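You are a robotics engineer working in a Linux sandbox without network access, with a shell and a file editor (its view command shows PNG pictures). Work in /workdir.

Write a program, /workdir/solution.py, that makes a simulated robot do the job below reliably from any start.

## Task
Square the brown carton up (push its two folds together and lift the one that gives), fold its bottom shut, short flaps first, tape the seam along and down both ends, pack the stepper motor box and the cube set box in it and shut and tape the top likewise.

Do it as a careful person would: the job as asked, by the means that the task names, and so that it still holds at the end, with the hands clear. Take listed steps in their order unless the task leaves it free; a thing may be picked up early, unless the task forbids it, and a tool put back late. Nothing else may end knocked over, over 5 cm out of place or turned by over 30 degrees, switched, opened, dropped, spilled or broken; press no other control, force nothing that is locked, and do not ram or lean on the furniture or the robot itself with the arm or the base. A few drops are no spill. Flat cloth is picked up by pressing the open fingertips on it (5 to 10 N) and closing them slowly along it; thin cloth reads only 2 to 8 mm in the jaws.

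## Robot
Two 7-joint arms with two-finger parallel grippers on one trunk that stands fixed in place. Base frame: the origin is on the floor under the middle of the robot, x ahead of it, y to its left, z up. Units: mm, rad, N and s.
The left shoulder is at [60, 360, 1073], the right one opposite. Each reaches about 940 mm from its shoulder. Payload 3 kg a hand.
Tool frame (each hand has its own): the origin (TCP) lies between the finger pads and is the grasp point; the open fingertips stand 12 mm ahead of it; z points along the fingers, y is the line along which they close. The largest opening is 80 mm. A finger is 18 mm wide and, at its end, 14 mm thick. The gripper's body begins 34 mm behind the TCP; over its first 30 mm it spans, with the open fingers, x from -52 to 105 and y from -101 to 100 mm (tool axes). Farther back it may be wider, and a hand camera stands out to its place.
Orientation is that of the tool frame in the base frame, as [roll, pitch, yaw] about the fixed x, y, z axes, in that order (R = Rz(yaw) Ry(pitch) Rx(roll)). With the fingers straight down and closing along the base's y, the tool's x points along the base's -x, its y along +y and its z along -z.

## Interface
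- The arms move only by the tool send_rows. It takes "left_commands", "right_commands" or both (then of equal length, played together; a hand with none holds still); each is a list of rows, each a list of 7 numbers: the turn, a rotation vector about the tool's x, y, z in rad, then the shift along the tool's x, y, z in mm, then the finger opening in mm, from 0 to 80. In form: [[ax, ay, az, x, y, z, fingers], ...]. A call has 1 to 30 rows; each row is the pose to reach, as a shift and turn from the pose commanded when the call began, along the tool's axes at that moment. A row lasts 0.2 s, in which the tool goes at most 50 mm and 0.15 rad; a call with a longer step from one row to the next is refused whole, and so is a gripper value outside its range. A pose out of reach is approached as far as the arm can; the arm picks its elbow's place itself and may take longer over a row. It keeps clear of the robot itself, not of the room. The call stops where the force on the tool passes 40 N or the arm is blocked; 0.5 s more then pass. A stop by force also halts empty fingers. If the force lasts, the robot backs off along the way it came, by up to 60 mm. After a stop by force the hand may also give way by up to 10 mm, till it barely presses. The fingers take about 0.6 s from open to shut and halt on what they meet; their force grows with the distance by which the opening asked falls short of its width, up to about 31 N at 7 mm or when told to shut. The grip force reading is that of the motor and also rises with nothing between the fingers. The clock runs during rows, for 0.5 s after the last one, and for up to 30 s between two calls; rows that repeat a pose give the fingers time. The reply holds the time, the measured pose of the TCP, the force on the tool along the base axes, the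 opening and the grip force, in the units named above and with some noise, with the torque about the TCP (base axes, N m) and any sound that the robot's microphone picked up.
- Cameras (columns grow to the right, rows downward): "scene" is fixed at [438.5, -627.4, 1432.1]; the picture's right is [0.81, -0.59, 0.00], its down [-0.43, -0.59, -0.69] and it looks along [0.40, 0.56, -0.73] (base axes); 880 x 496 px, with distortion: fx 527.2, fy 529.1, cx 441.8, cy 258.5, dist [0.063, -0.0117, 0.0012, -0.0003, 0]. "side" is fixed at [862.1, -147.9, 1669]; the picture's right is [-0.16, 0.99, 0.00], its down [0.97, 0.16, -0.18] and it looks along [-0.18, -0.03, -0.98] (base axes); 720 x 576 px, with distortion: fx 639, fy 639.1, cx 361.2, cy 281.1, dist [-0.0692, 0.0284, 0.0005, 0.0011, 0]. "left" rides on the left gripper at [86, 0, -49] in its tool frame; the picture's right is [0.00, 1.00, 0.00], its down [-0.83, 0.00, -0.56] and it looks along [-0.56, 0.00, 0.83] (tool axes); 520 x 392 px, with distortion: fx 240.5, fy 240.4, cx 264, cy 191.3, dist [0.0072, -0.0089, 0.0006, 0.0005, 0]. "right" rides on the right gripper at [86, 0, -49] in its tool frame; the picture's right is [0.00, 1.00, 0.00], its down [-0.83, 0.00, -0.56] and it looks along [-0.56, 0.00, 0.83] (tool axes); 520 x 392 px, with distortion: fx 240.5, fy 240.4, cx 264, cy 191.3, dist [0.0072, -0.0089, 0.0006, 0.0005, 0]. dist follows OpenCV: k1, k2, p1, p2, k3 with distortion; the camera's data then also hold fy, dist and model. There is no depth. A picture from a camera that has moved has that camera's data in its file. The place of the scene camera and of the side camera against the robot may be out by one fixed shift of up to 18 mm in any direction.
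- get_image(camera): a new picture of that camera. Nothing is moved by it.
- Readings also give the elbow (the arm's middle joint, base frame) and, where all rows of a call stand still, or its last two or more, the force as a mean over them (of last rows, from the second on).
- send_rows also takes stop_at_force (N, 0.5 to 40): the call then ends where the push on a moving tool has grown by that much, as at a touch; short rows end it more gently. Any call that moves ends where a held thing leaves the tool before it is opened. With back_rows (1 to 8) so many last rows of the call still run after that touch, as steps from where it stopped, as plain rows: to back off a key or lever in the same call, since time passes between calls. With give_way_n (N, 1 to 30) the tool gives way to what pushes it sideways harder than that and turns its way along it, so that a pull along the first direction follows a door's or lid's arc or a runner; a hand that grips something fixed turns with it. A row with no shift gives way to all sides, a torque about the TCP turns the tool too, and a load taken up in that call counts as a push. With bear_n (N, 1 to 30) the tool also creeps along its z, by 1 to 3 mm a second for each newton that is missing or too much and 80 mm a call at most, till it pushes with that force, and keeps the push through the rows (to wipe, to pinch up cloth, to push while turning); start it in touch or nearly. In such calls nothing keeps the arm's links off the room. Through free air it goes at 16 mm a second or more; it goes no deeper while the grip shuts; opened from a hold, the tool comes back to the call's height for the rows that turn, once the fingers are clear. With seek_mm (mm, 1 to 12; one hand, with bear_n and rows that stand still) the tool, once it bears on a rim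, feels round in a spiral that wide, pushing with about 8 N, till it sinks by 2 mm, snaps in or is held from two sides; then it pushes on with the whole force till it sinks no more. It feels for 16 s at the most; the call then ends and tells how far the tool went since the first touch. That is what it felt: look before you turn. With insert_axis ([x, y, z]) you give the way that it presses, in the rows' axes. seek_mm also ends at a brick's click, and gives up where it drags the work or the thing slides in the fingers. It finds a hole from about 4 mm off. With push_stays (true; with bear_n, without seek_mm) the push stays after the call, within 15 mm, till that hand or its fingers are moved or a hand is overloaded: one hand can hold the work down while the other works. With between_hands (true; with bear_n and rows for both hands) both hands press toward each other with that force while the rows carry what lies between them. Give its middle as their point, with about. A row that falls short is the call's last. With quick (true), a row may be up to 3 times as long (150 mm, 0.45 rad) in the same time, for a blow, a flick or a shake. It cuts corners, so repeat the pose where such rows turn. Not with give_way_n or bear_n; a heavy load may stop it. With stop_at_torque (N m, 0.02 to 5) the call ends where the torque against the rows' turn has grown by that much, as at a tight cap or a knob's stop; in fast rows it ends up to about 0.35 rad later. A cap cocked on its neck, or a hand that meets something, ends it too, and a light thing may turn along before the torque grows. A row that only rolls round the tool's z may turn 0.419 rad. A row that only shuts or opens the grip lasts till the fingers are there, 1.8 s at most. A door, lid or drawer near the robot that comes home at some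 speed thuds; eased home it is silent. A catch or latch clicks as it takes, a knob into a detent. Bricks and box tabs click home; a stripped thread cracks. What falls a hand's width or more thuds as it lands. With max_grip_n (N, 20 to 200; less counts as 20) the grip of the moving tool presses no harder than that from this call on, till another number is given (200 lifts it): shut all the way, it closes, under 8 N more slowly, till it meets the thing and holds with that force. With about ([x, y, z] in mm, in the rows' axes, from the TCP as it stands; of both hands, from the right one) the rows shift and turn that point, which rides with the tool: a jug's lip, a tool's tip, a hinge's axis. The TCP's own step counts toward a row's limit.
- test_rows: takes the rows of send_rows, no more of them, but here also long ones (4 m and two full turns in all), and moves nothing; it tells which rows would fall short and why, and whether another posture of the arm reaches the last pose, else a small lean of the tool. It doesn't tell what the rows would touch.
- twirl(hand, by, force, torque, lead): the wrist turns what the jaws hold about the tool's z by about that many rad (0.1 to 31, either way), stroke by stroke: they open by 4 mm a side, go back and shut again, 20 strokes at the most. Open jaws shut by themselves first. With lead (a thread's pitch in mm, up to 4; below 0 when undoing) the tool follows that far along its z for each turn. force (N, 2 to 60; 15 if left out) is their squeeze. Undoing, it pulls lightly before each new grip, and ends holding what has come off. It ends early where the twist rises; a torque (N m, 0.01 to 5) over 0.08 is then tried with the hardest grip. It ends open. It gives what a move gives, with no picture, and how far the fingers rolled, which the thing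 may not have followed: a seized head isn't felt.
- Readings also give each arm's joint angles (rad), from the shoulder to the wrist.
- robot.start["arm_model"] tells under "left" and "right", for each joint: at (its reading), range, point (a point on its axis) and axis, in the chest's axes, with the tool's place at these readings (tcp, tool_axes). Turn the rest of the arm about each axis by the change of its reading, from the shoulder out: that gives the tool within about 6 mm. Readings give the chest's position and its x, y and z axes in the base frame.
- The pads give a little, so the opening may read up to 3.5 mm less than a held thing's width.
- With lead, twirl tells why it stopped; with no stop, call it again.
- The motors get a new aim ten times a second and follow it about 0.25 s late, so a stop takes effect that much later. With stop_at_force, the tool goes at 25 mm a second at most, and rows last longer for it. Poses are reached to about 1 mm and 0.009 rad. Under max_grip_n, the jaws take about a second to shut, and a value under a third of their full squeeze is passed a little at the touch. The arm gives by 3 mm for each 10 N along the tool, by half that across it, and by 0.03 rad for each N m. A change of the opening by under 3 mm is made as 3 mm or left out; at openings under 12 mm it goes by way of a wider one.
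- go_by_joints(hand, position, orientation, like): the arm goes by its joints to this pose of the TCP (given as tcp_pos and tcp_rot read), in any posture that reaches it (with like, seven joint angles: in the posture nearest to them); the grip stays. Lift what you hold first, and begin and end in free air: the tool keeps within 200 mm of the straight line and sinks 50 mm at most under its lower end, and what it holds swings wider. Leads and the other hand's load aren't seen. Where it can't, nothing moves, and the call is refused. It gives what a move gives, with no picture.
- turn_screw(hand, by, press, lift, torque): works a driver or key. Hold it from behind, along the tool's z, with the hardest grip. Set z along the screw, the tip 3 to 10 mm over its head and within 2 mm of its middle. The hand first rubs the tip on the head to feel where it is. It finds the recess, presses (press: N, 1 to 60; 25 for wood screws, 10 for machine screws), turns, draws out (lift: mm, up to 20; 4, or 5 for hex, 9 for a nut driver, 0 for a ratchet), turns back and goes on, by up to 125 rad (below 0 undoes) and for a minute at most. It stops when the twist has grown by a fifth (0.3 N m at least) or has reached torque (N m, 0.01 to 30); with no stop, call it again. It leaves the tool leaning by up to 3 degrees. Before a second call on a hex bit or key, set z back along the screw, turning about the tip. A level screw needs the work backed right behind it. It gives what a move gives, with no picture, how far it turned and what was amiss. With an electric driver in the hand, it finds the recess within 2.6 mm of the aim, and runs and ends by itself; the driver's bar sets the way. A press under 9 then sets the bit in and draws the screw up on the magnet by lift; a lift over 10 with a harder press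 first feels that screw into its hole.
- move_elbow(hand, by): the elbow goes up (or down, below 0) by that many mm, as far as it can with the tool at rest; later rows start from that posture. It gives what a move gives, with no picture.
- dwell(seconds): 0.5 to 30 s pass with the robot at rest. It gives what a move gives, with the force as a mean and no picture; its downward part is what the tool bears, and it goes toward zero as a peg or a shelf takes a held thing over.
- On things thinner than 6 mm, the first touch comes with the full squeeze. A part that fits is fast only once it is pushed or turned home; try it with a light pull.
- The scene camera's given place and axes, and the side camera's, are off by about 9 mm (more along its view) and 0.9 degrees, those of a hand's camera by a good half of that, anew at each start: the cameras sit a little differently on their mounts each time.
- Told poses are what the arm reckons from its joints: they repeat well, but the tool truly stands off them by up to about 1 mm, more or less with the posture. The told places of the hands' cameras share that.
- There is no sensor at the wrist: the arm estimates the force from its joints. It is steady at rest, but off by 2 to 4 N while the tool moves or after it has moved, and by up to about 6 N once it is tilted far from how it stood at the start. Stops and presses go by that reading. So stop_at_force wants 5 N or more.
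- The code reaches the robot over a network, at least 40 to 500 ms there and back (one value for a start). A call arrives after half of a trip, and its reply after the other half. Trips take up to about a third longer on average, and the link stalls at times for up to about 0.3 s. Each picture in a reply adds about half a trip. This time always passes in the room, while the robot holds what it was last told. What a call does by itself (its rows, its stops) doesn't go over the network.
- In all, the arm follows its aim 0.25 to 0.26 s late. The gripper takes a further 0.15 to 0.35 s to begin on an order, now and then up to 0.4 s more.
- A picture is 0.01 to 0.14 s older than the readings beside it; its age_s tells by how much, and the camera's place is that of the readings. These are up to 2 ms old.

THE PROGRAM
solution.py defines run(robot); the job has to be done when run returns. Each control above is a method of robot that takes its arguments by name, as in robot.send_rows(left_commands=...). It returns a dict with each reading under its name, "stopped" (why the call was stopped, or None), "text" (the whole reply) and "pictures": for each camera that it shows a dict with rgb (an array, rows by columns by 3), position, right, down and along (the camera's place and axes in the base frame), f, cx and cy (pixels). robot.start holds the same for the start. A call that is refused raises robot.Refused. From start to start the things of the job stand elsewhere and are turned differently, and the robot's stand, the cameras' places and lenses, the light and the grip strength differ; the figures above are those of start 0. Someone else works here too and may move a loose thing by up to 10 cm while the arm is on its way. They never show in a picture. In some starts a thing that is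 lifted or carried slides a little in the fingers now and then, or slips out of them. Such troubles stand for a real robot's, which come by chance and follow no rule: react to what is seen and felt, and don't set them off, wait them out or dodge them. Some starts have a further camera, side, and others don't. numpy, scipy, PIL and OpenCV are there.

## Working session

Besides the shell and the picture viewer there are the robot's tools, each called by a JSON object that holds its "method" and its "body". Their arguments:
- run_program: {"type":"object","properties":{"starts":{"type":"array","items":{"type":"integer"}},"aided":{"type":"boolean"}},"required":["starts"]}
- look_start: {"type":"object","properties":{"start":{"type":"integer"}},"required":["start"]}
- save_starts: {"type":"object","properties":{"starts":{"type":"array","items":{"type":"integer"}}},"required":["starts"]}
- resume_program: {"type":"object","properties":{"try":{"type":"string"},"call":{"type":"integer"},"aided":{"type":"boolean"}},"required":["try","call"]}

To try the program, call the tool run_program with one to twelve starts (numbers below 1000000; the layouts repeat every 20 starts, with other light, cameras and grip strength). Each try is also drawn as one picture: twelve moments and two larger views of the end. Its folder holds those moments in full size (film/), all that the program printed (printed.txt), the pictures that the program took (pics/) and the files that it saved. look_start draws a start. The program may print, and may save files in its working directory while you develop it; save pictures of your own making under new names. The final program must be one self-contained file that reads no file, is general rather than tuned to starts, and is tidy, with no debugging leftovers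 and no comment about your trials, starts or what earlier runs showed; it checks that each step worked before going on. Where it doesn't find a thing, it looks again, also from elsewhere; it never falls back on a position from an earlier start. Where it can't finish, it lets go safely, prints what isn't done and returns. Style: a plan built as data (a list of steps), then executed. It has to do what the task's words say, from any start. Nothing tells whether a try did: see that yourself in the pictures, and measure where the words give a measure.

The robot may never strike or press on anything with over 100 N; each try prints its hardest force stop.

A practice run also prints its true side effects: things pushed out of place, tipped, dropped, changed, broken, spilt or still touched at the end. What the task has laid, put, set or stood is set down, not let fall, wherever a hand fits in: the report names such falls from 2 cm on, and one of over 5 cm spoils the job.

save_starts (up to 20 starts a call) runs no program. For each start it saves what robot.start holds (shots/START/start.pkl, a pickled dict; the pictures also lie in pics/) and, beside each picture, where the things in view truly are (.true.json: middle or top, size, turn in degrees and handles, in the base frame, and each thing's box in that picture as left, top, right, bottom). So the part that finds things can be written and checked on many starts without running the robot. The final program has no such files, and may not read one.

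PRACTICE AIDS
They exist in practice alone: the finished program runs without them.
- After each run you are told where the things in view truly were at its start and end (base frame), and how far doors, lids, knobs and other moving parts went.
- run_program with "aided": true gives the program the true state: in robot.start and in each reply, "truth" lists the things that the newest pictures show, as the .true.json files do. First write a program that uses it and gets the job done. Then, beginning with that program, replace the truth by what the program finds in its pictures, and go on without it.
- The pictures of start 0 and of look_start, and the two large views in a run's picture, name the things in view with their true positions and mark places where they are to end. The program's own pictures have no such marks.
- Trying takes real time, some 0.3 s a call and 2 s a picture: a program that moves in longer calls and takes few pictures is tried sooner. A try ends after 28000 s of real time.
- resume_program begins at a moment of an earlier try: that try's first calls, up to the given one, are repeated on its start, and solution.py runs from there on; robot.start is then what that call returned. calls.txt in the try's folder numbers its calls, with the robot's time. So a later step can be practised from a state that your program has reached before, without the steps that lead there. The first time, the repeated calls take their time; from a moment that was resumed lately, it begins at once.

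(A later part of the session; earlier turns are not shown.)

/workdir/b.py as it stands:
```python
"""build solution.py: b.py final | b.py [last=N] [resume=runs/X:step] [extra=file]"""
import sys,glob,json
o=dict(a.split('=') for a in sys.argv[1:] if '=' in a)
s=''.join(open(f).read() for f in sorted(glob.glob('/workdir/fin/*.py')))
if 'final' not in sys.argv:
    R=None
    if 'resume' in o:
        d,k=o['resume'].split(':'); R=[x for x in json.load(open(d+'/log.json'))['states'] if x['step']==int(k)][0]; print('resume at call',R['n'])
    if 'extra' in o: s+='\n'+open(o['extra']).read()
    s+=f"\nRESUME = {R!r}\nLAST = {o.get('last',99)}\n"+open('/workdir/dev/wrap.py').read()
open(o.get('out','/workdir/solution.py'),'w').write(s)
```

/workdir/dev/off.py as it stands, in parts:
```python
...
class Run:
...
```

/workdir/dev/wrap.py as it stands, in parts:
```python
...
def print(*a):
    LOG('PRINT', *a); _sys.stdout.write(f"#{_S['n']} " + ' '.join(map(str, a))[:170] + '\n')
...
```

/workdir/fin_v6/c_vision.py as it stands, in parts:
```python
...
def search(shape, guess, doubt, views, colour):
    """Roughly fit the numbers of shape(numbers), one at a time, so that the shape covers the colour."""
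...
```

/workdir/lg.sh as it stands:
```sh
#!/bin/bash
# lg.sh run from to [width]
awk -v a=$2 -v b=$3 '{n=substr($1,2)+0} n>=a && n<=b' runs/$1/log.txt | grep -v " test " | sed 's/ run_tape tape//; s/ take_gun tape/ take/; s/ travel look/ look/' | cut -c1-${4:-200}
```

{"method": "run_program", "body": {"starts": [65,70], "aided": true}}

```text
start 65: the program ran to its end; ended at 735 s after 381 calls; force stops 0; side effects: none; picture: runs/054_start65/film.png
truly, at the start (base frame, mm): brown carton middle [723.0, -179.0, 742.0], turned -98.0 degrees; stepper motor box middle [770.0, -10.0, 765.0], turned 113.0 degrees; brown carton inside top [683.0, -174.0, 813.0], turned -98.0 degrees; cube set box middle [680.0, 98.0, 755.0], turned 0.0 degrees; brown carton back bottom flap middle [623.0, -307.0, 751.0], turned to 0.0 degrees (shut 90.0, open 0.0); brown carton back wall middle [704.0, -318.0, 751.0], turned to 178.0 degrees (shut 90.0, open 0.0); brown carton back top flap middle [785.0, -329.0, 751.0], turned to 0.0 degrees (shut 90.0, open 0.0); brown carton front bottom flap middle [642.0, -169.0, 742.0], turned to 0.0 degrees (shut 90.0, open 0.0); brown carton left bottom flap middle [650.0, -139.0, 748.0], turned to 0.0 degrees (shut 90.0, open 0.0); brown carton left wall middle [727.0, -150.0, 748.0], turned to 2.0 degrees (shut 90.0, open 0.0); brown carton front top flap middle [803.0, -190.0, 742.0], turned to 0.0 degrees (shut 90.0, open 0.0); brown carton left top flap middle [803.0, -160.0, 748.0], turned to 0.0 degrees (shut 90.0, open 0.0)
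truly, at the end (base frame, mm): brown carton middle [700.0, 1.0, 856.0], turned 171.0 degrees; stepper motor box middle [795.0, 247.0, 765.0], turned 0.0 degrees; brown carton inside top [688.0, -70.0, 896.0], turned 171.0 degrees; cube set box middle [595.0, 247.0, 755.0], turned 0.0 degrees; brown carton back wall middle [673.0, -140.0, 856.0], turned to 91.7 degrees (shut 90.0, open 0.0); brown carton back bottom flap middle [679.0, -105.0, 902.0], turned to 90.3 degrees (shut 90.0, open 0.0); brown carton right bottom flap middle [621.0, -60.0, 895.0], turned to 95.6 degrees (shut 90.0, open 0.0); brown carton right wall middle [586.0, -53.0, 856.0], turned to 88.3 degrees (shut 90.0, open 0.0); brown carton back top flap middle [673.0, -140.0, 775.0], turned to 0.7 degrees (shut 90.0, open 0.0); brown carton front bottom flap middle [694.0, -34.0, 902.0], turned to 90.5 degrees (shut 90.0, open 0.0); brown carton left bottom flap middle [752.0, -79.0, 895.0], turned to 95.3 degrees (shut 90.0, open 0.0); brown carton right top flap middle [586.0, -53.0, 779.0], turned to 0.0 degrees (shut 90.0, open 0.0)
truly, parts that move: brown carton back bottom flap turns from 90 (shut) to 0 (open) degrees: 0 at the start, -50.3 to 90.5 on the way, 90.3 at the end; brown carton back wall turns from 90 (shut) to 0 (open) degrees: 178 at the start, 45 to 178 on the way, 91.7 at the end; brown carton back top flap turns from 90 (shut) to 0 (open) degrees: 0 at the start, -0.8 to 4.8 on the way, 0.7 at the end; brown carton front bottom flap turns from 90 (shut) to 0 (open) degrees: 0 at the start, -52.5 to 90.6 on the way, 90.5 at the end; brown carton left bottom flap turns from 90 (shut) to 0 (open) degrees: 0 at the start, 0 to 157.3 on the way, 95.3 at the end; brown carton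 left wall turns from 90 (shut) to 0 (open) degrees: 2 at the start, 2 to 135 on the way, 88.3 at the end; brown carton front top flap turns from 90 (shut) to 0 (open) degrees: 0 at the start, 0 to 4.6 on the way, 1 at the end; brown carton left top flap turns from 90 (shut) to 0 (open) degrees: 0 at the start, 0 to 0 on the way, 0 at the end
#56 Trouble (move the boxes out of the way): the grip on the stepper motor box is bad.
#292 Trouble (check the bottom tape): the tape does not cover the seam and both ends.

start 70: the program ran to its end; ended at 555 s after 276 calls; force stops 0; side effects: none; picture: runs/054_start70/film.png
truly, at the start (base frame, mm): brown carton middle [744.0, -113.0, 742.0], turned -119.0 degrees; stepper motor box middle [759.0, 201.0, 765.0], turned 37.0 degrees; brown carton inside top [710.0, -93.0, 813.0], turned -119.0 degrees; cube set box middle [782.0, 96.0, 755.0], turned 37.0 degrees; brown carton back bottom flap middle [605.0, -195.0, 751.0], turned to 0.0 degrees (shut 90.0, open 0.0); brown carton right bottom flap middle [594.0, -223.0, 744.0], turned to -0.0 degrees (shut 90.0, open 0.0); brown carton back wall middle [676.0, -235.0, 751.0], turned to 178.0 degrees (shut 90.0, open 0.0); brown carton right wall middle [661.0, -261.0, 744.0], turned to 2.0 degrees (shut 90.0, open 0.0); brown carton front bottom flap middle [673.0, -73.0, 742.0], turned to 0.0 degrees (shut 90.0, open 0.0); brown carton left bottom flap middle [692.0, -49.0, 748.0], turned to 0.0 degrees (shut 90.0, open 0.0); brown carton back top flap middle [747.0, -274.0, 751.0], turned to 0.0 degrees (shut 90.0, open 0.0); brown carton right top flap middle [729.0, -299.0, 744.0], turned to -0.0 degrees (shut 90.0, open 0.0); brown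 carton left wall middle [759.0, -86.0, 748.0], turned to 2.0 degrees (shut 90.0, open 0.0); brown carton front top flap middle [815.0, -152.0, 742.0], turned to 0.0 degrees (shut 90.0, open 0.0); brown carton left top flap middle [827.0, -124.0, 748.0], turned to 0.0 degrees (shut 90.0, open 0.0)
truly, at the end (base frame, mm): brown carton middle [701.0, 1.0, 856.0], turned 170.0 degrees; stepper motor box middle [598.0, 298.0, 765.0], turned 1.0 degrees; brown carton inside top [689.0, -70.0, 896.0], turned 170.0 degrees; cube set box middle [794.0, 298.0, 755.0], turned 0.0 degrees; brown carton back wall middle [671.0, -140.0, 856.0], turned to 92.7 degrees (shut 90.0, open 0.0); brown carton back bottom flap middle [677.0, -104.0, 902.0], turned to 90.3 degrees (shut 90.0, open 0.0); brown carton right bottom flap middle [620.0, -60.0, 895.0], turned to 95.7 degrees (shut 90.0, open 0.0); brown carton right wall middle [585.0, -52.0, 856.0], turned to 87.3 degrees (shut 90.0, open 0.0); brown carton back top flap middle [671.0, -139.0, 775.0], turned to 0.4 degrees (shut 90.0, open 0.0); brown carton front bottom flap middle [695.0, -34.0, 902.0], turned to 90.4 degrees (shut 90.0, open 0.0); brown carton left bottom flap middle [751.0, -79.0, 896.0], turned to 93.6 degrees (shut 90.0, open 0.0); brown carton right top flap middle [585.0, -52.0, 779.0], turned to 0.0 degrees (shut 90.0, open 0.0)
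truly, parts that move: brown carton back bottom flap turns from 90 (shut) to 0 (open) degrees: 0 at the start, -53.7 to 90.6 on the way, 90.3 at the end; brown carton right bottom flap turns from 90 (shut) to 0 (open) degrees: -0 at the start, -0 to 157.8 on the way, 95.7 at the end; brown carton back wall turns from 90 (shut) to 0 (open) degrees: 178 at the start, 45 to 178 on the way, 92.7 at the end; brown carton right wall turns from 90 (shut) to 0 (open) degrees: 2 at the start, 2 to 135 on the way, 87.3 at the end; brown carton front bottom flap turns from 90 (shut) to 0 (open) degrees: 0 at the start, -52 to 90.5 on the way, 90.4 at the end; brown carton left bottom flap turns from 90 (shut) to 0 (open) degrees: 0 at the start, 0 to 154.6 on the way, 93.6 at the end; brown carton back top flap turns from 90 (shut) to 0 (open) degrees: 0 at the start, -1.1 to 0.8 on the way, 0.4 at the end; brown carton right top flap turns from 90 (shut) to 0 (open) degrees: -0 at the start, -0 to -0 on the way, 0 at the end
```

```bash
cd /workdir && python b.py final && cmp solution.py solution_052.py && echo same; grep -n "press run_tape\|check_hold.*run_tape" runs/054_start65/log.txt | sed 's/l\[[^r]*r\[/r[/; s/C\[[^G]*G\[/G[/' | cut -c1-210 | head -60
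```

```text
same
247:#226 pic right check_hold run_tape tape  inhand[-42.8,16.6,16] G[728,-264,921] y78.0 t99
250:#228 pic right check_hold press run_tape tape  inhand[-42.7,17,15.6] G[867,-106,995] y-98.0 t89
252:#229 439s  go press run_tape tape r[841,-101,1041] e[-0.6,0.5,-0.1] F[0,-0,-6] o22.0 
254:#230 441s  go press run_tape tape r[831,-100,1041] e[-0.1,0.3,0.6] F[1,1,-5] o22.0 
256:#231 442s  go press run_tape tape r[827,-99,1041] e[0.6,-0.2,0] F[3,1,-5] o22.0 T[-0.25,-0.57,0.03] 
258:#232 443s  go press run_tape tape r[824,-99,1040] e[0.8,-0.8,-0.8] F[3,0,-5] o22.0 T[-0.31,-0.82,-0.06] 
260:#233 444s  go press run_tape tape r[821,-98,1041] e[1.3,-0.4,0.1] F[4,0,-5] o22.4 T[-0.41,-0.84,-0.08] 
262:#234 445s  go press run_tape tape r[820,-98,1042] e[1.5,-0.8,0.7] F[4,0,-6] o22.4 T[-0.28,-0.89,-0.02] 
264:#235 446s  go press run_tape tape r[818,-98,1041] e[1.3,-1.3,-0.1] F[4,0,-5] o22.6 T[-0.22,-0.8,-0.01] 
266:#236 448s  go press run_tape tape r[817,-98,1041] e[1.3,-1.2,-0.1] F[4,1,-6] o22.6 T[-0.23,-0.87,-0.01] 
268:#237 449s  go press run_tape tape r[816,-97,1041] e[1.4,-0.4,0.3] F[4,1,-7] o22.8 T[-0.23,-0.93,0.02] 
270:#238 450s  go press run_tape tape r[814,-97,1041] e[1.7,-0.7,0.3] F[4,1,-6] o23.0 T[-0.26,-0.88,-0.03] 
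272:#239 452s  go press run_tape tape r[814,-97,1065] e[1.1,-0.7,-0.2] F[5,-1,-6] o23.2 T[-0.36,-0.65,0.06] 
274:#240 454s  go press run_tape tape r[814,-97,1087] e[1.1,-0.5,-0.7] F[3,0,-6] o23.2 T[-0.24,-0.76,-0.14] 
278:#242 pic right check_hold press run_tape tape  inhand[-43.6,16.9,16.1] G[829,-99,1066] y-102.0 t89
280:#243 459s  go press run_tape tape r[795,-92,1117] e[0,0.4,-0.6] F[-0,-0,-5] o22.0 
282:#244 461s  go press run_tape tape r[795,-92,1107] e[-0.1,0.6,0.2] F[1,1,-3] o22.0 
284:#245 462s  go press run_tape tape r[794,-92,1106] e[-0.4,0.4,2.2] F[1,1,2] o22.0 heard: rip 
295:#252 pic right check_hold press run_tape tape  inhand[-44.5,17.3,16] G[424,-19,972] y-12.0 t90
297:#253 491s  go press run_tape tape r[378,-10,938] e[-0.5,0.1,0.4] F[-1,2,-4] o22.0 T[-0.32,0.12,-0.32] 
299:#254 492s  go press run_tape tape r[388,-12,937] e[-0.6,0.4,-0.4] F[-4,3,-5] o22.0 T[-0.33,0.21,-0.42] 
301:#255 494s  go press run_tape tape r[390,-12,937] e[-2.7,0.3,-0.4] F[-8,3,-5] o22.0 T[-0.31,0.29,-0.53] heard: rip 
303:#256 495s  go press run_tape tape r[391,-13,937] e[-3.5,0.4,-0.5] F[-10,3,-5] o22.0 T[-0.35,0.27,-0.49] 
305:#257 497s  go press run_tape tape r[391,-12,915] e[-3.1,0.6,-0.3] F[-7,3,-3] o22.0 T[-0.25,0.28,0.04] heard: rip 
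307:#258 498s  go press run_tape tape r[392,-12,915] e[-3.4,0.8,-0.6] F[-8,3,-4] o22.0 T[-0.19,0.32,-0.05] 
309:#259 500s  go press run_tape tape r[392,-12,893] e[-3.2,1,-0.1] F[-7,3,-4] o22.0 T[-0.22,0.22,-0.06] heard: rip 
311:#260 502s  go press run_tape tape r[392,-12,892] e[-3.8,1.4,-0.9] F[-10,3,-3] o22.0 T[-0.27,0.25,-0.08] 
385:#319 pic right check_hold run_tape tape  inhand[-42.8,16.6,17.2] G[732,-262,921] y79.0 t99
388:#321 pic right check_hold press run_tape tape  inhand[-42.3,17.4,17.2] G[869,-102,995] y-132.0 t90
390:#322 614s  go press run_tape tape r[843,-99,1041] e[-0,-0,0.1] F[-1,0,-6] o22.0 
392:#323 616s  go press run_tape tape r[832,-97,1041] e[0.3,0.2,-0.1] F[1,0,-6] o22.0 
394:#324 617s  go press run_tape tape r[829,-97,1041] e[0.7,-1,0.4] F[3,0,-5] o22.0 T[-0.26,-0.56,-0.1] 
396:#325 618s  go press run_tape tape r[825,-96,1041] e[1.1,-0.9,0.6] F[4,-1,-6] o22.0 T[-0.14,-0.72,0.02] 
398:#326 619s  go press run_tape tape r[823,-96,1041] e[1.4,-0.8,0.3] F[4,-0,-5] o22.4 T[-0.18,-0.75,-0.06] 
400:#327 620s  go press run_tape tape r[820,-95,1041] e[1,-0.3,0.6] F[4,-0,-6] o22.6 T[-0.22,-0.82,0.02] 
402:#328 621s  go press run_tape tape r[817,-94,1041] e[1.1,0.1,0.7] F[4,-1,-5] o22.8 T[-0.22,-0.88,0.04] 
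404:#329 623s  go press run_tape tape r[814,-93,1041] e[1.3,0,0.3] F[4,-1,-5] o23.2 T[-0.22,-0.84,-0.01] 
406:#330 625s  go press run_tape tape r[814,-94,1065] e[0.8,-0.1,0.3] F[4,-1,-7] o23.2 T[-0.33,-0.87,-0.14] heard: rip 
408:#331 627s  go press run_tape tape r[813,-93,1087] e[0.3,0.1,-0.5] F[4,-1,-8] o23.2 T[-0.15,-0.86,-0.05] 
412:#333 pic right check_hold press run_tape tape  inhand[-44.9,17.2,16.9] G[831,-96,1065] y-104.0 t89
414:#334 632s  go press run_tape tape r[796,-90,1117] e[0.1,0.3,-0.2] F[0,1,-6] o22.0 
416:#335 633s  go press run_tape tape r[796,-91,1107] e[-0.3,-0.2,0.3] F[1,0,-5] o22.0 
418:#336 634s  go press run_tape tape r[796,-91,1107] e[-0.4,-0.3,3.4] F[1,0,1] o22.0 heard: rip 
429:#343 pic right check_hold press run_tape tape  inhand[-44.2,16.9,17.2] G[425,-21,972] y-11.0 t90
431:#344 664s  go press run_tape tape r[378,-14,937] e[-0.6,-0.1,0] F[-1,0,-5] o22.0 T[-0.24,0.04,-0.12] 
433:#345 665s  go press run_tape tape r[388,-16,937] e[-1.6,0,-0.1] F[-5,2,-5] o22.0 T[-0.21,0.13,-0.35] heard: rip 
435:#346 666s  go press run_tape tape r[389,-16,937] e[-2.8,0,-0.3] F[-8,3,-4] o22.0 T[-0.31,0.28,-0.38] 
437:#347 667s  go press run_tape tape r[390,-16,936] e[-2.6,-0.1,-0.7] F[-9,3,-4] o22.0 T[-0.35,0.33,-0.3] 
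439:#348 669s  go press run_tape tape r[391,-16,936] e[-3.6,0.8,-0.8] F[-10,2,-4] o22.0 T[-0.38,0.35,-0.38] 
441:#349 671s  go press run_tape tape r[391,-16,915] e[-3.2,0.2,0.1] F[-7,2,-3] o22.0 T[-0.31,0.29,-0.1] heard: rip 
443:#350 672s  go press run_tape tape r[391,-17,915] e[-3.9,0.1,-0.1] F[-9,2,-3] o22.0 T[-0.3,0.3,-0.09] 
445:#351 674s  go press run_tape tape r[392,-16,893] e[-3.5,0.3,0] F[-6,3,-4] o22.0 T[-0.17,0.25,-0.18] heard: rip 
```

```bash
cd /workdir && cat dev/wrap.py | head -90; ./lg.sh 054_start65 48 58 230
```

```text
# ================= development wrapper (not part of the final program)
import json as _json, traceback as _tb, dataclasses as _dc, sys as _sys, time as _time
_L = []; _S = {}; _G = globals()
def _f(v, d=1): return np.array2string(np.round(np.asarray(v, float), d), separator=',', max_line_width=999, suppress_small=True).replace(' ', '').replace('.,', ',').replace('.]', ']')
def LOG(*a): _L.append(f"#{_S.get('n', 0)} " + ' '.join(str(x) for x in a))
def _true(truth):
    t = {x['name']: x for x in truth}; out = []
    c, b = t.get('brown carton'), t.get('brown carton back wall')
    if c and b: out.append(f"C{_f((np.array(c['centre']) + b['centre']) / 2)} y{c['yaw']} t{c['tilt']} w{180 - b['now']:.0f}")
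    elif c: out.append(f"Cfront{_f(c['centre'])} y{c['yaw']} t{c['tilt']}")
    for end in ('bottom', 'top'):
        a = [t.get(f'brown carton {s} {end} flap', {}).get('now') for s in ('back', 'left', 'front', 'right')]
        if any(x and abs(x) > 2 for x in a): out.append(end[0] + '(' + ','.join('-' if x is None else '%.0f' % x for x in a) + ')')
    for n, k in ((STEPPER, 'S'), (CUBE, 'Q'), ('red tape gun', 'G')):
        if n in t: out.append(f"{k}{_f(t[n]['centre'])} y{t[n]['yaw']}" + (f" t{t[n]['tilt']}" if t[n]['tilt'] else ''))
    return ' '.join(out)
class _Robot:
    def __init__(s, r): s.r = r; s.start = r.start; s.Refused = r.Refused; s.truth = {}; s.pics = []
    def __getattr__(s, name):
        def call(**kw):
            try: rep = getattr(s.r, name)(**kw)
            except s.r.Refused as e: _S['n'] += 1; LOG('REFUSED', name, str(e)[:200]); raise
            _S['n'] += 1; job = _S.get('job'); who = ' '.join(f.f_code.co_name for f in _frames() if f.f_code.co_name not in _SKIP)[:40]
            if name == 'get_image':
                s.truth = {t['name']: t for t in rep.get('truth') or []}
                g = s.truth.get('red tape gun'); inhand = ' inhand' + _f(carry(np.linalg.inv(job.arms.at('right')), g['centre'])) if g and job.arms.opening('right') < 30 else ''
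                LOG('pic', kw['camera'], who, inhand, _true(rep.get('truth') or [])); s.pics.append((_S['n'], kw['camera'], job.arms.opening(kw['camera']), rep.get('truth')))
            elif name == 'test_rows':
                if not rep['text'].startswith('every'): LOG('test', who, rep['text'][:130].replace('\n', '|'))
            else:
                hs = [h for h in HANDS if h + '_commands' in kw or name != 'send_rows' or np.linalg.norm(rep[h + '_contact_force']) > 7]; txt = []
                for h in hs:
                    p = np.array(rep[h + '_tcp_pos']); aim = job.arms.aim[h]
                    aim = carry(aim, kw[h + '_commands'][-1][3:6]) if h + '_commands' in kw else aim[:3, 3]
                    txt.append(f"{h[0]}{_f(p, 0)} e{_f(p - aim)} F{_f(rep[h + '_contact_force'], 0)} o{rep[h + '_opening']}" + (f" T{_f(rep[h + '_wrist_torque'], 2)}" if np.linalg.norm(rep[h + '_wrist_torque']) > .25 else ''))
                extra = [l[:150] for l in rep['text'].split('\n') if l.startswith('heard') or 'out of reach' in l]
                LOG(f"{rep['time']:.0f}s", name[:4] if name != 'send_rows' else '', who, *txt, *extra, 'STOP ' + rep['stopped'][:110] if rep['stopped'] else ''); _S['t'] = rep['time']; _S.setdefault('joints', {})[_S['n']] = [rep[h + '_joint angles'] for h in HANDS]
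            return rep
        return call
_SKIP = {'call', '_go2', 'move', 'hear', 'carry_out', 'attempt', 'run', '_run', 'act', 'view', '<listcomp>', '<genexpr>', 'seek', 'reaches', 'wrapped', '<module>', '<lambda>', 'follow'}
def _frames():
    f = _sys._getframe(1)
    while f and f.f_globals is _G: yield f; f = f.f_back
def _show(v):
    if isinstance(v, Carton): return f"C{_f([v.x, v.y])} y{v.yaw:.1f} w{v.wall:.1f} f{_f(v.flaps, 0)} r{v.roll} p{v.pitch} b{v.bench:.1f}"
    if isinstance(v, Box): return f"B{_f([v.x, v.y])} y{v.yaw:.1f} {v.size}"
    if isinstance(v, np.ndarray) and v.shape == (4, 4): return f"T{_f(v[:3, 3])} y{yaw_of(v[:, 0]):.1f} z{np.degrees(np.arcsin(v[2, 0])):.1f}"
    if isinstance(v, (tuple, list)): return '(' + ' '.join(_show(x) for x in v) + ')'
    return f'{v:.2f}' if isinstance(v, float) else str(v)
def _watch(name):
    fn = _G[name]
    def wrapped(*a, **k):
        t = _time.process_time(); r = fn(*a, **k)
        if not (name == 'refit_box' and len(a) >= 4 or name == 'refit_gun' and any(f.f_code.co_name == 'find_gun' for f in _frames())):
            LOG('=', name, _show(r), f'{_time.process_time() - t:.1f}s')
            if name == 'find_carton': _S['finds'].append((_S['n'], len(a[0]), _dc.astuple(a[1])))
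        return r
    _G[name] = wrapped
for _n in ('find_flat_carton', 'calibrate', 'find_carton', 'find_box', 'refit_box', 'find_gun', 'tape_shown', 'bench_edges', 'feel_bench', 'carton_shift', 'held_handle', 'refit_gun'):
    if _n in _G: _watch(_n)
_go = Roller.go
def _go2(self, *p, **k):
    r = _go(self, *p, **k); LOG('= go', _f(p[-1]), 'off', _f(r), 'grip', self.job.arms.reply['right_grasp_force']); return r
Roller.go = _go2
def _pack(v):
    if isinstance(v, (Carton, Box)): return {'_': type(v).__name__, 'v': [_pack(getattr(v, f.name)) for f in _dc.fields(v)]}
    if isinstance(v, Camera): return {'_': 'Camera', 'v': _pack(vars(v))}
    if isinstance(v, np.ndarray): return {'_': 'array', 'v': v.tolist()}
    if isinstance(v, dict): return {k: _pack(x) for k, x in v.items()}
    if isinstance(v, (tuple, list)): return {'_': type(v).__name__, 'v': [_pack(x) for x in v]}
    return v.item() if isinstance(v, np.generic) else v
def _unpack(v):
    if not isinstance(v, dict): return v
    k = v.get('_')
    if k is None: return {a: _unpack(x) for a, x in v.items()}
    if k == 'array': return np.array(v['v'])
    if k == 'Camera': c = Camera(); vars(c).update(_unpack(v['v'])); return c
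    x = [_unpack(y) for y in v['v']]
    return tuple(x) if k == 'tuple' else x if k == 'list' else _G[k](*x)
_run0, _carry_out, _Job = run, carry_out, Job
def print(*a):
    LOG('PRINT', *a); _sys.stdout.write(f"#{_S['n']} " + ' '.join(map(str, a))[:170] + '\n')
def Job(robot):
    job = _S['job'] = _Job(robot)
    if RESUME:
        st = _unpack(RESUME['state']); job.arms.aim, job.arms.grip = st.pop('aim'), st.pop('grip'); vars(job).update(st)
    return job
def carry_out(job, step, again):
#48 pic left look see_box shift_box stow_boxes  C[713.5,-248.5,746.5] y-98.0 t0 w2 S[770,-10,765] y113.0 Q[595,247,755] y0.0
#48 = find_box B[595,246.6] y1.2 (80.0, 55.0, 30.0) 0.4s
#49 59s  travel rest shift_box stow_boxes l[500,360,1080] e[-0.2,0.3,0.3] F[-1,3,-1] o79.8 T[-0.31,-0.06,0.12] r[500,-360,1080] e[0.3,0.4,-0.1] F[-0,0,-1] o80.0 
#52 64s  travel come_to_box take_box shift_box st l[765,-13,847] e[-0.5,-0.7,-0.1] F[-3,2,-2] o79.8 T[-0.2,-0.2,0.09] 
#53 pic left come_to_box take_box shift_box stow_boxe  C[713.5,-248.5,746.5] y-98.0 t0 w2 S[770,-10,765] y113.0 Q[595,247,755] y0.0
#53 = refit_box (B[769.7,-9.4] y112.7 (70.0, 50.0, 50.0) 0.87) 0.0s
#54 64s  take_box shift_box stow_boxes l[764,-12,833] e[-0.2,0.2,0.5] F[-2,1,-2] o79.8 
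#55 67s  take_box shift_box stow_boxes l[764,-12,778] e[-0.1,-0.3,0.6] F[-2,2,0] o79.8 T[-0.29,-0.07,0.01] 
#56 70s  jaws take_box shift_box stow_boxes l[764,-12,778] e[-0,-0.1,0.4] F[-1,3,-0] o0.0 T[-0.31,-0.07,0.01] 
#56 PRINT Trouble (move the boxes out of the way): the grip on the stepper motor box is bad.
#57 72s  jaws let_go withdraw withdraw l[764,-12,778] e[-0,-0.1,0.4] F[-2,3,0] o20.0 T[-0.3,-0.07,0] r[500,-360,1080] e[0.2,0.1,0] F[0,1,-0] o80.0 
#58 73s  travel rest let_go withdraw withdraw l[764,-12,865] e[-0.2,0.1,-0.6] F[0,2,-2] o20.0 r[500,-360,1080] e[0.4,0.1,-0.1] F[0,1,0] o80.0 
```

```bash
cd /workdir && cat > tmp/far.py <<'E'
import re,glob,sys
for f in sorted(sum([glob.glob(f'runs/{r}_start*/log.txt') for r in sys.argv[1:]],[])):
    L=open(f).read().split('\n'); out=[]; cur=None
    for i,l in enumerate(L):
        m=re.search(r'= go \[([-\d.]+),([-\d.]+),([-\d.]+)\] off \[([-\d.]+),([-\d.]+)\] grip ([\d.]+)',l)
        if m:
            x,z,lean,ox,oz,g=map(float,m.groups())
            p=L[i-1]; T=re.search(r'T\[([-\d.]+),([-\d.]+)',p); o=re.search(r' o([\d.]+)',p)
            if lean==0 and x>120 and z<-40: cur=[f'g{g:.0f}']; out.append(cur)
            if cur is not None and lean==0 and x<115:
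                if z!=getattr(sys,'z',None): cur.append(f'|z{z:.0f}')
                sys.z=z
                cur.append(f"{115.2-x:.0f}:{-float(T.group(2)) if T else 0:.2f}"+('*' if 'rip' in p else ''))
    for c in out: print(f[5:-8],' '.join(c))
E
python tmp/far.py 050 051 054
```

```text
050_start40 g41 |z-50 4:-0.24 8:-0.26 9:-0.27 |z-26 9:-0.30* 9:-0.28 |z-3 9:-0.31* |z22 18:-0.05*
050_start40 g41 |z-50 4:-0.17 8:0.80* |z-26 8:0.74* 9:0.79 |z-3 9:0.77* |z22 18:-0.09
050_start41 g33 |z-50 4:0.02 8:-0.05 10:-0.08 |z-26 10:-0.09* 11:-0.10 |z-3 11:-0.10* 12:-0.11 |z22 18:-0.05
050_start41 g34 |z-50 4:0.03 8:0.03* 9:0.04 10:0.01 |z-26 10:-0.01* 11:-0.01 |z-3 11:-0.02* 12:-0.03 |z22 18:-0.00
050_start43 g43 |z-50 4:0.76 8:1.05 8:1.09 9:1.06 |z-26 9:1.03* |z-3 9:0.95* 10:-0.13 |z22 18:0.04*
050_start43 g43 |z-50 4:0.70 8:0.98* |z-26 8:0.98* |z-3 8:0.87* |z22 18:0.05
050_start44 g33 |z-50 4:-0.04 8:0.77 9:0.69 |z-26 9:-0.04* 10:-0.04 |z-3 10:0.68* 11:0.92 |z22 18:0.05
050_start44 g33 |z-50 4:0.36 8:0.72* |z-26 8:0.87* 9:-0.15 10:0.82 |z-3 10:0.82* 10:0.98 |z22 18:0.11
050_start45 g23 |z-50 4:0.15 8:0.46 12:-0.26 14:-0.24 16:-0.26 18:-0.25 |z-26 18:-0.25* |z-3 18:-0.26 |z22 18:0.00
050_start45 g23 |z-50 4:0.00 8:0.48 11:0.49* 13:0.53 15:0.50 18:0.45 |z-26 18:0.44* |z-3 18:0.46* |z22 18:-0.21
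050_start46 g34 |z-50 4:-0.23 8:-0.25 9:-0.25 |z-26 9:-0.28* 10:-0.26 |z-3 10:-0.31* 11:-0.31 |z22 18:-0.21*
050_start46 g34 |z-50 4:-0.34 8:-0.33* 9:-0.34 11:-0.34 |z-26 11:-0.34* 12:-0.34 |z-3 12:-0.35* 13:-0.34 |z22 18:-0.33
050_start47 g41 |z-50 4:0.33 8:0.37 9:0.36 |z-26 9:0.36* 10:0.36 |z-3 10:0.36* |z22 18:0.38
050_start47 g41 |z-50 4:0.50 8:0.46* 9:0.49 |z-26 9:0.51* 9:0.47 |z-3 9:0.47* |z22 18:0.50
050_start48 g36 |z-50 4:0.12 7:0.49 |z-26 7:0.63* 8:0.64 |z-3 8:0.58* |z22 18:-0.23*
050_start48 g36 |z-50 4:-0.02 8:0.87* |z-26 8:0.68* 9:-0.03 |z-3 9:0.71* 10:0.83 |z22 18:-0.00
050_start49 g24 |z-50 4:0.15 8:0.15 10:0.17 12:0.17 14:0.17 16:0.18 18:0.17 |z-26 18:0.15* |z-3 18:0.05* |z22 18:0.06
050_start50 g24 |z-50 4:0.43 8:0.54 12:0.68 15:0.53 18:0.75 |z-26 18:0.57* |z-3 18:0.70* |z22 18:0.00
050_start50 g24 |z-50 4:-0.15 8:0.65* 10:0.61 11:-0.16 13:0.69 14:0.62 16:0.64 18:0.69* |z-26 18:0.68* |z-3 18:0.61* |z22 18:-0.34
050_start51 g31 |z-50 4:0.61 8:0.96 9:0.90 |z-26 9:1.05* 10:1.11 |z-3 10:1.07* 12:1.22 |z22 18:0.00
050_start51 g32 |z-50 4:0.49 8:1.15* 9:1.18 |z-26 9:0.89* 10:1.08 |z-3 10:1.03* 10:1.02 |z22 18:-0.19
050_start52 g34 |z-50 4:0.30 8:0.80 9:0.87 |z-26 9:0.72* 10:0.79 |z-3 10:0.71* 10:0.68 |z22 18:-0.19
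050_start52 g34 |z-50 4:0.53 8:0.83* |z-26 8:0.73* |z-3 8:0.64* 9:0.70 |z22 18:-0.14*
051_start18 g26 |z-50 4:-0.16 8:-0.17 11:-0.17 14:-0.18 17:-0.18 19:-0.18 |z-26 19:-0.19* |z-3 19:-0.20* |z22 18:-0.18
051_start18 g26 |z-50 4:0.31 8:0.59* 10:0.69 12:0.76 15:0.69 16:0.79 18:0.81 |z-26 18:0.59* |z-3 18:0.64* |z22 18:0.00
051_start18 g26 |z-50 4:0.33 8:0.65* 11:0.76 13:0.69 15:0.74 16:0.71 18:0.82 |z-26 18:0.67* |z-3 18:0.57* |z22 18:0.00
051_start40 g41 |z-50 4:-0.28 7:-0.29 |z-26 7:-0.30* 8:-0.32 |z-3 8:-0.32* 9:-0.33 |z22 18:-0.42*
051_start40 g41 |z-50 4:0.51 8:0.75* 10:0.98 |z-26 10:1.04* 11:1.10 |z-3 11:0.99* |z22 18:-0.09
051_start40 g41 |z-50 4:0.52 8:0.81* |z-26 8:0.79* |z-3 8:0.79* |z22 18:-0.05
051_start45 g23 |z-50 4:0.19 8:0.48 10:0.53 13:0.57 14:0.47 16:0.47 17:0.52 |z-26 17:0.42* |z-3 17:0.46 |z22 18:-0.33
051_start45 g23 |z-50 4:-0.22 8:-0.25 11:-0.25* 14:-0.25 16:-0.26 18:-0.25 |z-26 18:-0.24* |z-3 18:-0.25* |z22 18:-0.26
051_start45 g23 |z-50 4:-0.31 8:-0.32 12:-0.30* 14:-0.31 17:-0.31 19:-0.32 |z-26 19:-0.34 |z-3 19:-0.33* |z22 18:-0.32
051_start49 g24 |z-50 4:0.08 8:0.08 11:0.08 14:0.08 16:0.10 19:0.09 |z-26 19:0.06* |z-3 19:0.04* |z22 18:0.04*
051_start49 g24 |z-50 4:0.18 8:0.17 10:0.91* 12:0.80 14:0.86 15:0.78 17:0.69 18:0.74 |z-26 18:0.85* |z-3 18:0.17* |z22 18:0.20
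051_start49 g24 |z-50 4:0.19 8:0.17* 11:0.18 13:0.17 15:0.17 17:0.16 |z-26 17:0.19* |z-3 17:0.18* |z22 18:0.18
054_start65 g22 |z-50 4:0.57 8:0.82 11:0.84 13:0.89 14:0.80 15:0.87 17:0.93 18:0.88 |z-26 18:0.65 |z-3 18:0.76 |z22 18:0.22
054_start65 g22 |z-50 4:0.37 8:0.40 11:0.39 14:0.40 17:0.39 20:0.38 |z-26 20:0.38* |z-3 20:0.37 |z22 18:0.40
054_start70 g22 |z-50 4:0.47 8:0.72 11:0.73 12:0.86 14:0.93 16:1.02 18:1.05 |z-26 18:0.95* |z-3 18:0.87* |z22 18:0.31
```

```bash
cd /workdir && grep -n "tape_shown\|heard" runs/054_start65/log.txt | sed 's/l\[[^r]*r\[/r[/' | cut -c1-170 | sed -n 1,60p; cat tmp/t1.py; python - <<'E'
exec(open('dev/off.py').read())
r=Run('054_start65'); print([k for k in r.pics if k>270])
E
```

```text
284:#245 462s  go press run_tape tape r[794,-92,1106] e[-0.4,0.4,2.2] F[1,1,2] o22.0 heard: rip 
286:#246 467s  go run_tape tape r[695,-73,1107] e[-0.4,0.2,2.3] F[2,0,3] o22.0 T[-0.13,-0.18,0.12] heard: rip, rip, rip 
291:#250 483s  go run_tape tape r[564,-46,1112] e[-0.6,0.7,0.1] F[1,1,-5] o22.0 heard: rip, rip, rip 
301:#255 494s  go press run_tape tape r[390,-12,937] e[-2.7,0.3,-0.4] F[-8,3,-5] o22.0 T[-0.31,0.29,-0.53] heard: rip 
305:#257 497s  go press run_tape tape r[391,-12,915] e[-3.1,0.6,-0.3] F[-7,3,-3] o22.0 T[-0.25,0.28,0.04] heard: rip 
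309:#259 500s  go press run_tape tape r[392,-12,893] e[-3.2,1,-0.1] F[-7,3,-4] o22.0 T[-0.22,0.22,-0.06] heard: rip 
315:#262 508s  go run_tape tape r[497,-33,1026] e[-1.3,0.5,-0.1] F[-4,1,-5] o22.2 T[0.01,0.39,-0.22] heard: snap 
348:#288 = tape_shown (0.00 1.00 1.00) 0.0s
353:#292 = tape_shown (0.00 1.00 1.00) 0.0s
406:#330 625s  go press run_tape tape r[814,-94,1065] e[0.8,-0.1,0.3] F[4,-1,-7] o23.2 T[-0.33,-0.87,-0.14] heard: rip 
418:#336 634s  go press run_tape tape r[796,-91,1107] e[-0.4,-0.3,3.4] F[1,0,1] o22.0 heard: rip 
420:#337 640s  go run_tape tape r[696,-72,1107] e[0.1,-0.1,3.3] F[1,0,5] o22.0 T[-0.17,-0.34,0.03] heard: rip, rip, rip 
425:#341 655s  go run_tape tape r[565,-47,1111] e[-0.4,0.4,0.1] F[-0,-1,-5] o22.0 heard: rip, rip, rip 
433:#345 665s  go press run_tape tape r[388,-16,937] e[-1.6,0,-0.1] F[-5,2,-5] o22.0 T[-0.21,0.13,-0.35] heard: rip 
441:#349 671s  go press run_tape tape r[391,-16,915] e[-3.2,0.2,0.1] F[-7,2,-3] o22.0 T[-0.31,0.29,-0.1] heard: rip 
445:#351 674s  go press run_tape tape r[392,-16,893] e[-3.5,0.3,0] F[-6,3,-4] o22.0 T[-0.17,0.25,-0.18] heard: rip 
449:#353 680s  go run_tape tape r[497,-36,1026] e[-0.7,-0,-0] F[-5,2,-3] o22.4 T[-0.27,0.55,-0.27] heard: snap 
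481:#378 = tape_shown (1.00 1.00 1.00) 0.0s
exec(open('/workdir/dev/off.py').read())
def wall(v,c,sgn):
    m=c.mouth(); ys=np.arange(-70,70,.66); zs=np.arange(10,-100,-.66)
    P=np.stack(np.broadcast_arrays(np.full((len(zs),1),103.3*sgn),ys[None],zs[:,None]),-1)
    px=v.project(carry(m,P)); im=cv2.remap(v.rgb,px[...,0].astype('f4'),px[...,1].astype('f4'),cv2.INTER_CUBIC)
    im=np.clip((im.astype(float)-im.mean())*2.2+128,0,255).astype('u1')
    for z in range(0,-100,-20): cv2.line(im,(0,int((10-z)*1.5)),(12,int((10-z)*1.5)),(255,255,0),1)
    return im
ims=[]
for a in sys.argv[1:]:
    s,n=a.split(':'); n=int(n); r=Run(s)
    k,e=[(k,e) for m,k,e in r.log['finds'] if m==n][0]; e=Carton(*[tuple(x) if isinstance(x,list) else x for x in e]); vs=[r.view(i) for i in range(n-k+1,n+1)]
    c=find_carton(vs,e); im=np.hstack([wall(vs[-1],c,1),wall(vs[0],c,-1)]); cv2.putText(im,a[9:]+' %.1f %.1f %.1f'%tuple(tape_shown(c,vs)),(20,160),0,.5,(0,0,255)); ims.append(im)
grid('/workdir/tmp/m.png',ims,4)
[280, 287, 288, 291, 292, 298, 299, 302, 308, 312, 316, 319, 321, 333, 343, 357, 360, 371, 377, 378]
```

```bash
cd /workdir && python tmp/t1.py 054_start65:288 054_start65:292 054_start65:378 && ./lg.sh 054_start65 226 246 200 | sed 's/l\[[^r]*r\[/r[/' | grep -v pic; ./lg.sh 054_start65 321 333 200 | sed 's/l\[[^r]*r\[/r[/'; ./lg.sh 054_start65 210 226 260 | grep -i "pic\|find_carton\|l\["
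```

```text
#226 = held_handle T[0,0,0] y0.0 z-20.4 0.0s
#227 438s  r[850,-103,1040] e[-0.2,0.6,-0.4] F[-0,1,-6] o22.0 
#228 = held_handle T[0,0,-0] y0.0 z-20.8 0.0s
#229 439s  go press r[841,-101,1041] e[-0.6,0.5,-0.1] F[0,-0,-6] o22.0 
#229 = go [126.2,-50,0] off [-0.6,-0.1] grip 21.8
#230 441s  go press r[831,-100,1041] e[-0.1,0.3,0.6] F[1,1,-5] o22.0 
#230 = go [115.2,-50,0] off [0.1,0.6] grip 22.6
#231 442s  go press r[827,-99,1041] e[0.6,-0.2,0] F[3,1,-5] o22.0 T[-0.25,-0.57,0.03] 
#231 = go [111.2,-50,0] off [3.6,-0.5] grip 22.4
#232 443s  go press r[824,-99,1040] e[0.8,-0.8,-0.8] F[3,0,-5] o22.0 T[-0.31,-0.82,-0.06] 
#232 = go [107.2,-50,0] off [5.1,-1.5] grip 22.0
#233 444s  go press r[821,-98,1041] e[1.3,-0.4,0.1] F[4,0,-5] o22.4 T[-0.41,-0.84,-0.08] 
#233 = go [104.5,-50,0] off [5.8,-0.6] grip 22.5
#234 445s  go press r[820,-98,1042] e[1.5,-0.8,0.7] F[4,0,-6] o22.4 T[-0.28,-0.89,-0.02] 
#234 = go [102.6,-50,0] off [6.4,-0.1] grip 22.3
#235 446s  go press r[818,-98,1041] e[1.3,-1.3,-0.1] F[4,0,-5] o22.6 T[-0.22,-0.8,-0.01] 
#235 = go [101.4,-50,0] off [6.1,-0.8] grip 22.7
#236 448s  go press r[817,-98,1041] e[1.3,-1.2,-0.1] F[4,1,-6] o22.6 T[-0.23,-0.87,-0.01] 
#236 = go [99.9,-50,0] off [6.2,-0.8] grip 21.6
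#237 449s  go press r[816,-97,1041] e[1.4,-0.4,0.3] F[4,1,-7] o22.8 T[-0.23,-0.93,0.02] 
#237 = go [98.5,-50,0] off [5.9,-0.4] grip 22.5
#238 450s  go press r[814,-97,1041] e[1.7,-0.7,0.3] F[4,1,-6] o23.0 T[-0.26,-0.88,-0.03] 
#238 = go [96.7,-50,0] off [6.4,-0.4] grip 21.6
#239 452s  go press r[814,-97,1065] e[1.1,-0.7,-0.2] F[5,-1,-6] o23.2 T[-0.36,-0.65,0.06] 
#239 = go [96.7,-26,0] off [5.5,-0.9] grip 21.3
#240 454s  go press r[814,-97,1087] e[1.1,-0.5,-0.7] F[3,0,-6] o23.2 T[-0.24,-0.76,-0.14] 
#240 = go [96.7,-3,0] off [5.1,-1.3] grip 21.9
#241 458s  go r[812,-96,1112] e[-0.1,0.3,-0.3] F[-0,1,-6] o22.0 T[-0.01,-0.22,-0.17] 
#241 = go [96.7,22,0] off [-0.1,-0.3] grip 22.0
#242 = held_handle T[0,0,-0] y0.0 z-20.1 0.0s
#243 459s  go press r[795,-92,1117] e[0,0.4,-0.6] F[-0,-0,-5] o22.0 
#243 = go [95.2,24.6,5] off [-0.7,-0.5] grip 21.8
#244 461s  go press r[795,-92,1107] e[-0.1,0.6,0.2] F[1,1,-3] o22.0 
#244 = go [95.2,13.6,5] off [-0.8,0.3] grip 22.0
#245 462s  go press r[794,-92,1106] e[-0.4,0.4,2.2] F[1,1,2] o22.0 heard: rip 
#245 = go [95.2,10.7,5] off [-0.9,2.2] grip 21.8
#246 467s  go r[695,-73,1107] e[-0.4,0.2,2.3] F[2,0,3] o22.0 T[-0.13,-0.18,0.12] heard: rip, rip, rip 
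#246 = go [10,10.7,10] off [0.6,2.3] grip 22.0
#321 pic right check_hold press  inhand[-42.3,17.4,17.2] C[686,-69.5,856] y170.0 t90 w88 b(90,95,90,96) S[795,247,765] y0.0 Q[595,247,755] y0.0 G[869,-102,995] y-132.0 t90
#321 = held_handle T[0,0,-0] y0.0 z-20.3 0.0s
#322 614s  go press r[843,-99,1041] e[-0,-0,0.1] F[-1,0,-6] o22.0 
#322 = go [126.2,-50,0] off [0,0.1] grip 21.9
#323 616s  go press r[832,-97,1041] e[0.3,0.2,-0.1] F[1,0,-6] o22.0 
#323 = go [115.2,-50,0] off [0.5,-0.2] grip 21.8
#324 617s  go press r[829,-97,1041] e[0.7,-1,0.4] F[3,0,-5] o22.0 T[-0.26,-0.56,-0.1] 
#324 = go [111.2,-50,0] off [4,-0.2] grip 22.1
#325 618s  go press r[825,-96,1041] e[1.1,-0.9,0.6] F[4,-1,-6] o22.0 T[-0.14,-0.72,0.02] 
#325 = go [107.2,-50,0] off [5.4,-0.1] grip 22.3
#326 619s  go press r[823,-96,1041] e[1.4,-0.8,0.3] F[4,-0,-5] o22.4 T[-0.18,-0.75,-0.06] 
#326 = go [104.1,-50,0] off [5.8,-0.4] grip 21.6
#327 620s  go press r[820,-95,1041] e[1,-0.3,0.6] F[4,-0,-6] o22.6 T[-0.22,-0.82,0.02] 
#327 = go [101.4,-50,0] off [5.6,-0.2] grip 21.9
#328 621s  go press r[817,-94,1041] e[1.1,0.1,0.7] F[4,-1,-5] o22.8 T[-0.22,-0.88,0.04] 
#328 = go [98.4,-50,0] off [5.7,-0.1] grip 22.2
#329 623s  go press r[814,-93,1041] e[1.3,0,0.3] F[4,-1,-5] o23.2 T[-0.22,-0.84,-0.01] 
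#329 = go [95.6,-50,0] off [6,-0.5] grip 21.8
#330 625s  go press r[814,-94,1065] e[0.8,-0.1,0.3] F[4,-1,-7] o23.2 T[-0.33,-0.87,-0.14] heard: rip 
#330 = go [95.6,-26,0] off [5,-0.4] grip 21.8
#331 627s  go press r[813,-93,1087] e[0.3,0.1,-0.5] F[4,-1,-8] o23.2 T[-0.15,-0.86,-0.05] 
#331 = go [95.6,-3,0] off [4.5,-1.2] grip 22.0
#332 630s  go r[814,-94,1113] e[-0,0,0.3] F[-1,0,-6] o22.0 T[-0.14,-0.11,-0.2] 
#332 = go [96.7,22,0] off [0,0.3] grip 22.3
#333 pic right check_hold press  inhand[-44.9,17.2,16.9] C[685,-69.5,856] y170.0 t90 w88 b(90,95,90,96) S[795,247,765] y0.0 Q[595,247,755] y0.0 G[831,-96,1065] y-104.0 t89
#333 = held_handle T[0,0,-0] y0.0 z-20.0 0.0s
#210 403s  look see_carton roll_carton centr l[710,66,1020] e[-0.1,0,-0.5] F[1,0,-3] o28.4 T[-0.3,0.18,-0.05] r[659,-206,1019] e[-0.5,0.3,-0.7] F[-1,-1,-2] o28.0 
#211 407s  look see_carton roll_carton centr l[602,28,1065] e[-0.4,0.3,0.4] F[0,1,-1] o80.0 r[749,-182,1064] e[-0.2,-0.6,-0.1] F[-0,1,-2] o80.0 
#212 pic left look see_carton roll_carton centre_carto  C[685,-70,856] y169.0 t90 w88 b(53,95,53,96) S[795,247,765] y0.0 Q[595,247,755] y0.0
#213 pic right look see_carton roll_carton centre_carto  C[685,-70,856] y169.0 t90 w88 b(53,95,53,96) S[795,247,765] y0.0 Q[595,247,755] y0.0
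#213 = find_carton C[684.9,-70.1] y-11.3 w89.3 f[53,93,53,93] r0 p0 b741.3 0.4s
#213 = find_carton C[684.9,-70.1] y-11.3 w89.3 f[53,93,53,93] r0 p0 b741.3 0.4s
#214 410s  travel come_to_carton tape l[615,-56,993] e[0.3,-0.4,-0.2] F[-2,3,-2] o46.0 T[-0.22,-0.26,-0.01] 
#215 pic left come_to_carton tape  C[685,-70,856] y169.0 t90 w88 b(53,95,53,96) S[795,247,765] y0.0 Q[595,247,755] y0.0
#216 413s  tape l[615,-57,931] e[0.6,-1,3.3] F[-4,3,4] o45.6 T[-0.24,-0.29,0.02] 
#217 414s  tape l[614,-57,920] e[0.1,-1.1,4.8] F[-3,3,8] o45.2 
#218 419s  travel grip_gun take l[614,-58,919] e[0.1,-1.4,4.5] F[-3,2,7] o45.2 r[768,-651,879] e[-0.1,-0.2,0.2] F[-0,1,0] o60.0 
#219 pic right grip_gun take  C[685,-70.5,856] y170.0 t90 w88 b(89,95,90,96) S[795,247,765] y0.0 Q[595,247,755] y0.0 G[831,-627,769] y6.0
#220 420s  grip_gun take l[614,-57,919] e[0.1,-1.3,4.4] F[-3,2,8] o45.2 r[779,-648,815] e[-0,0.2,0] F[-1,1,-0] o60.0 
#221 423s  grip_gun take l[614,-57,919] e[0.1,-1.3,4.4] F[-2,2,7] o45.2 r[786,-648,770] e[-0.3,0.3,-0.2] F[0,-0,1] o60.0 
#222 425s  jaws grip_gun take l[614,-57,919] e[0.1,-1.3,4.4] F[-3,2,7] o45.4 r[787,-648,770] e[0.2,-0,-0.2] F[-0,0,1] o22.0 T[-0.17,-0.27,0.1] 
#223 pic right take  inhand[-44.2,17.6,8.8] C[685,-70,856] y170.0 t90 w88 b(89,95,90,96) S[795,247,765] y0.0 Q[595,247,755] y0.0 G[830,-626,769] y6.0
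#224 432s  take l[615,-57,919] e[0.2,-1.3,4.4] F[-3,2,7] o45.6 r[696,-376,952] e[0.3,-0.1,-0.1] F[-0,0,-6] o22.0 
#226 pic right check_hold  inhand[-42.8,16.6,16] C[685,-70,856] y170.0 t90 w88 b(89,95,90,96) S[795,247,765] y0.0 Q[595,247,755] y0.0 G[728,-264,921] y78.0 t99
```

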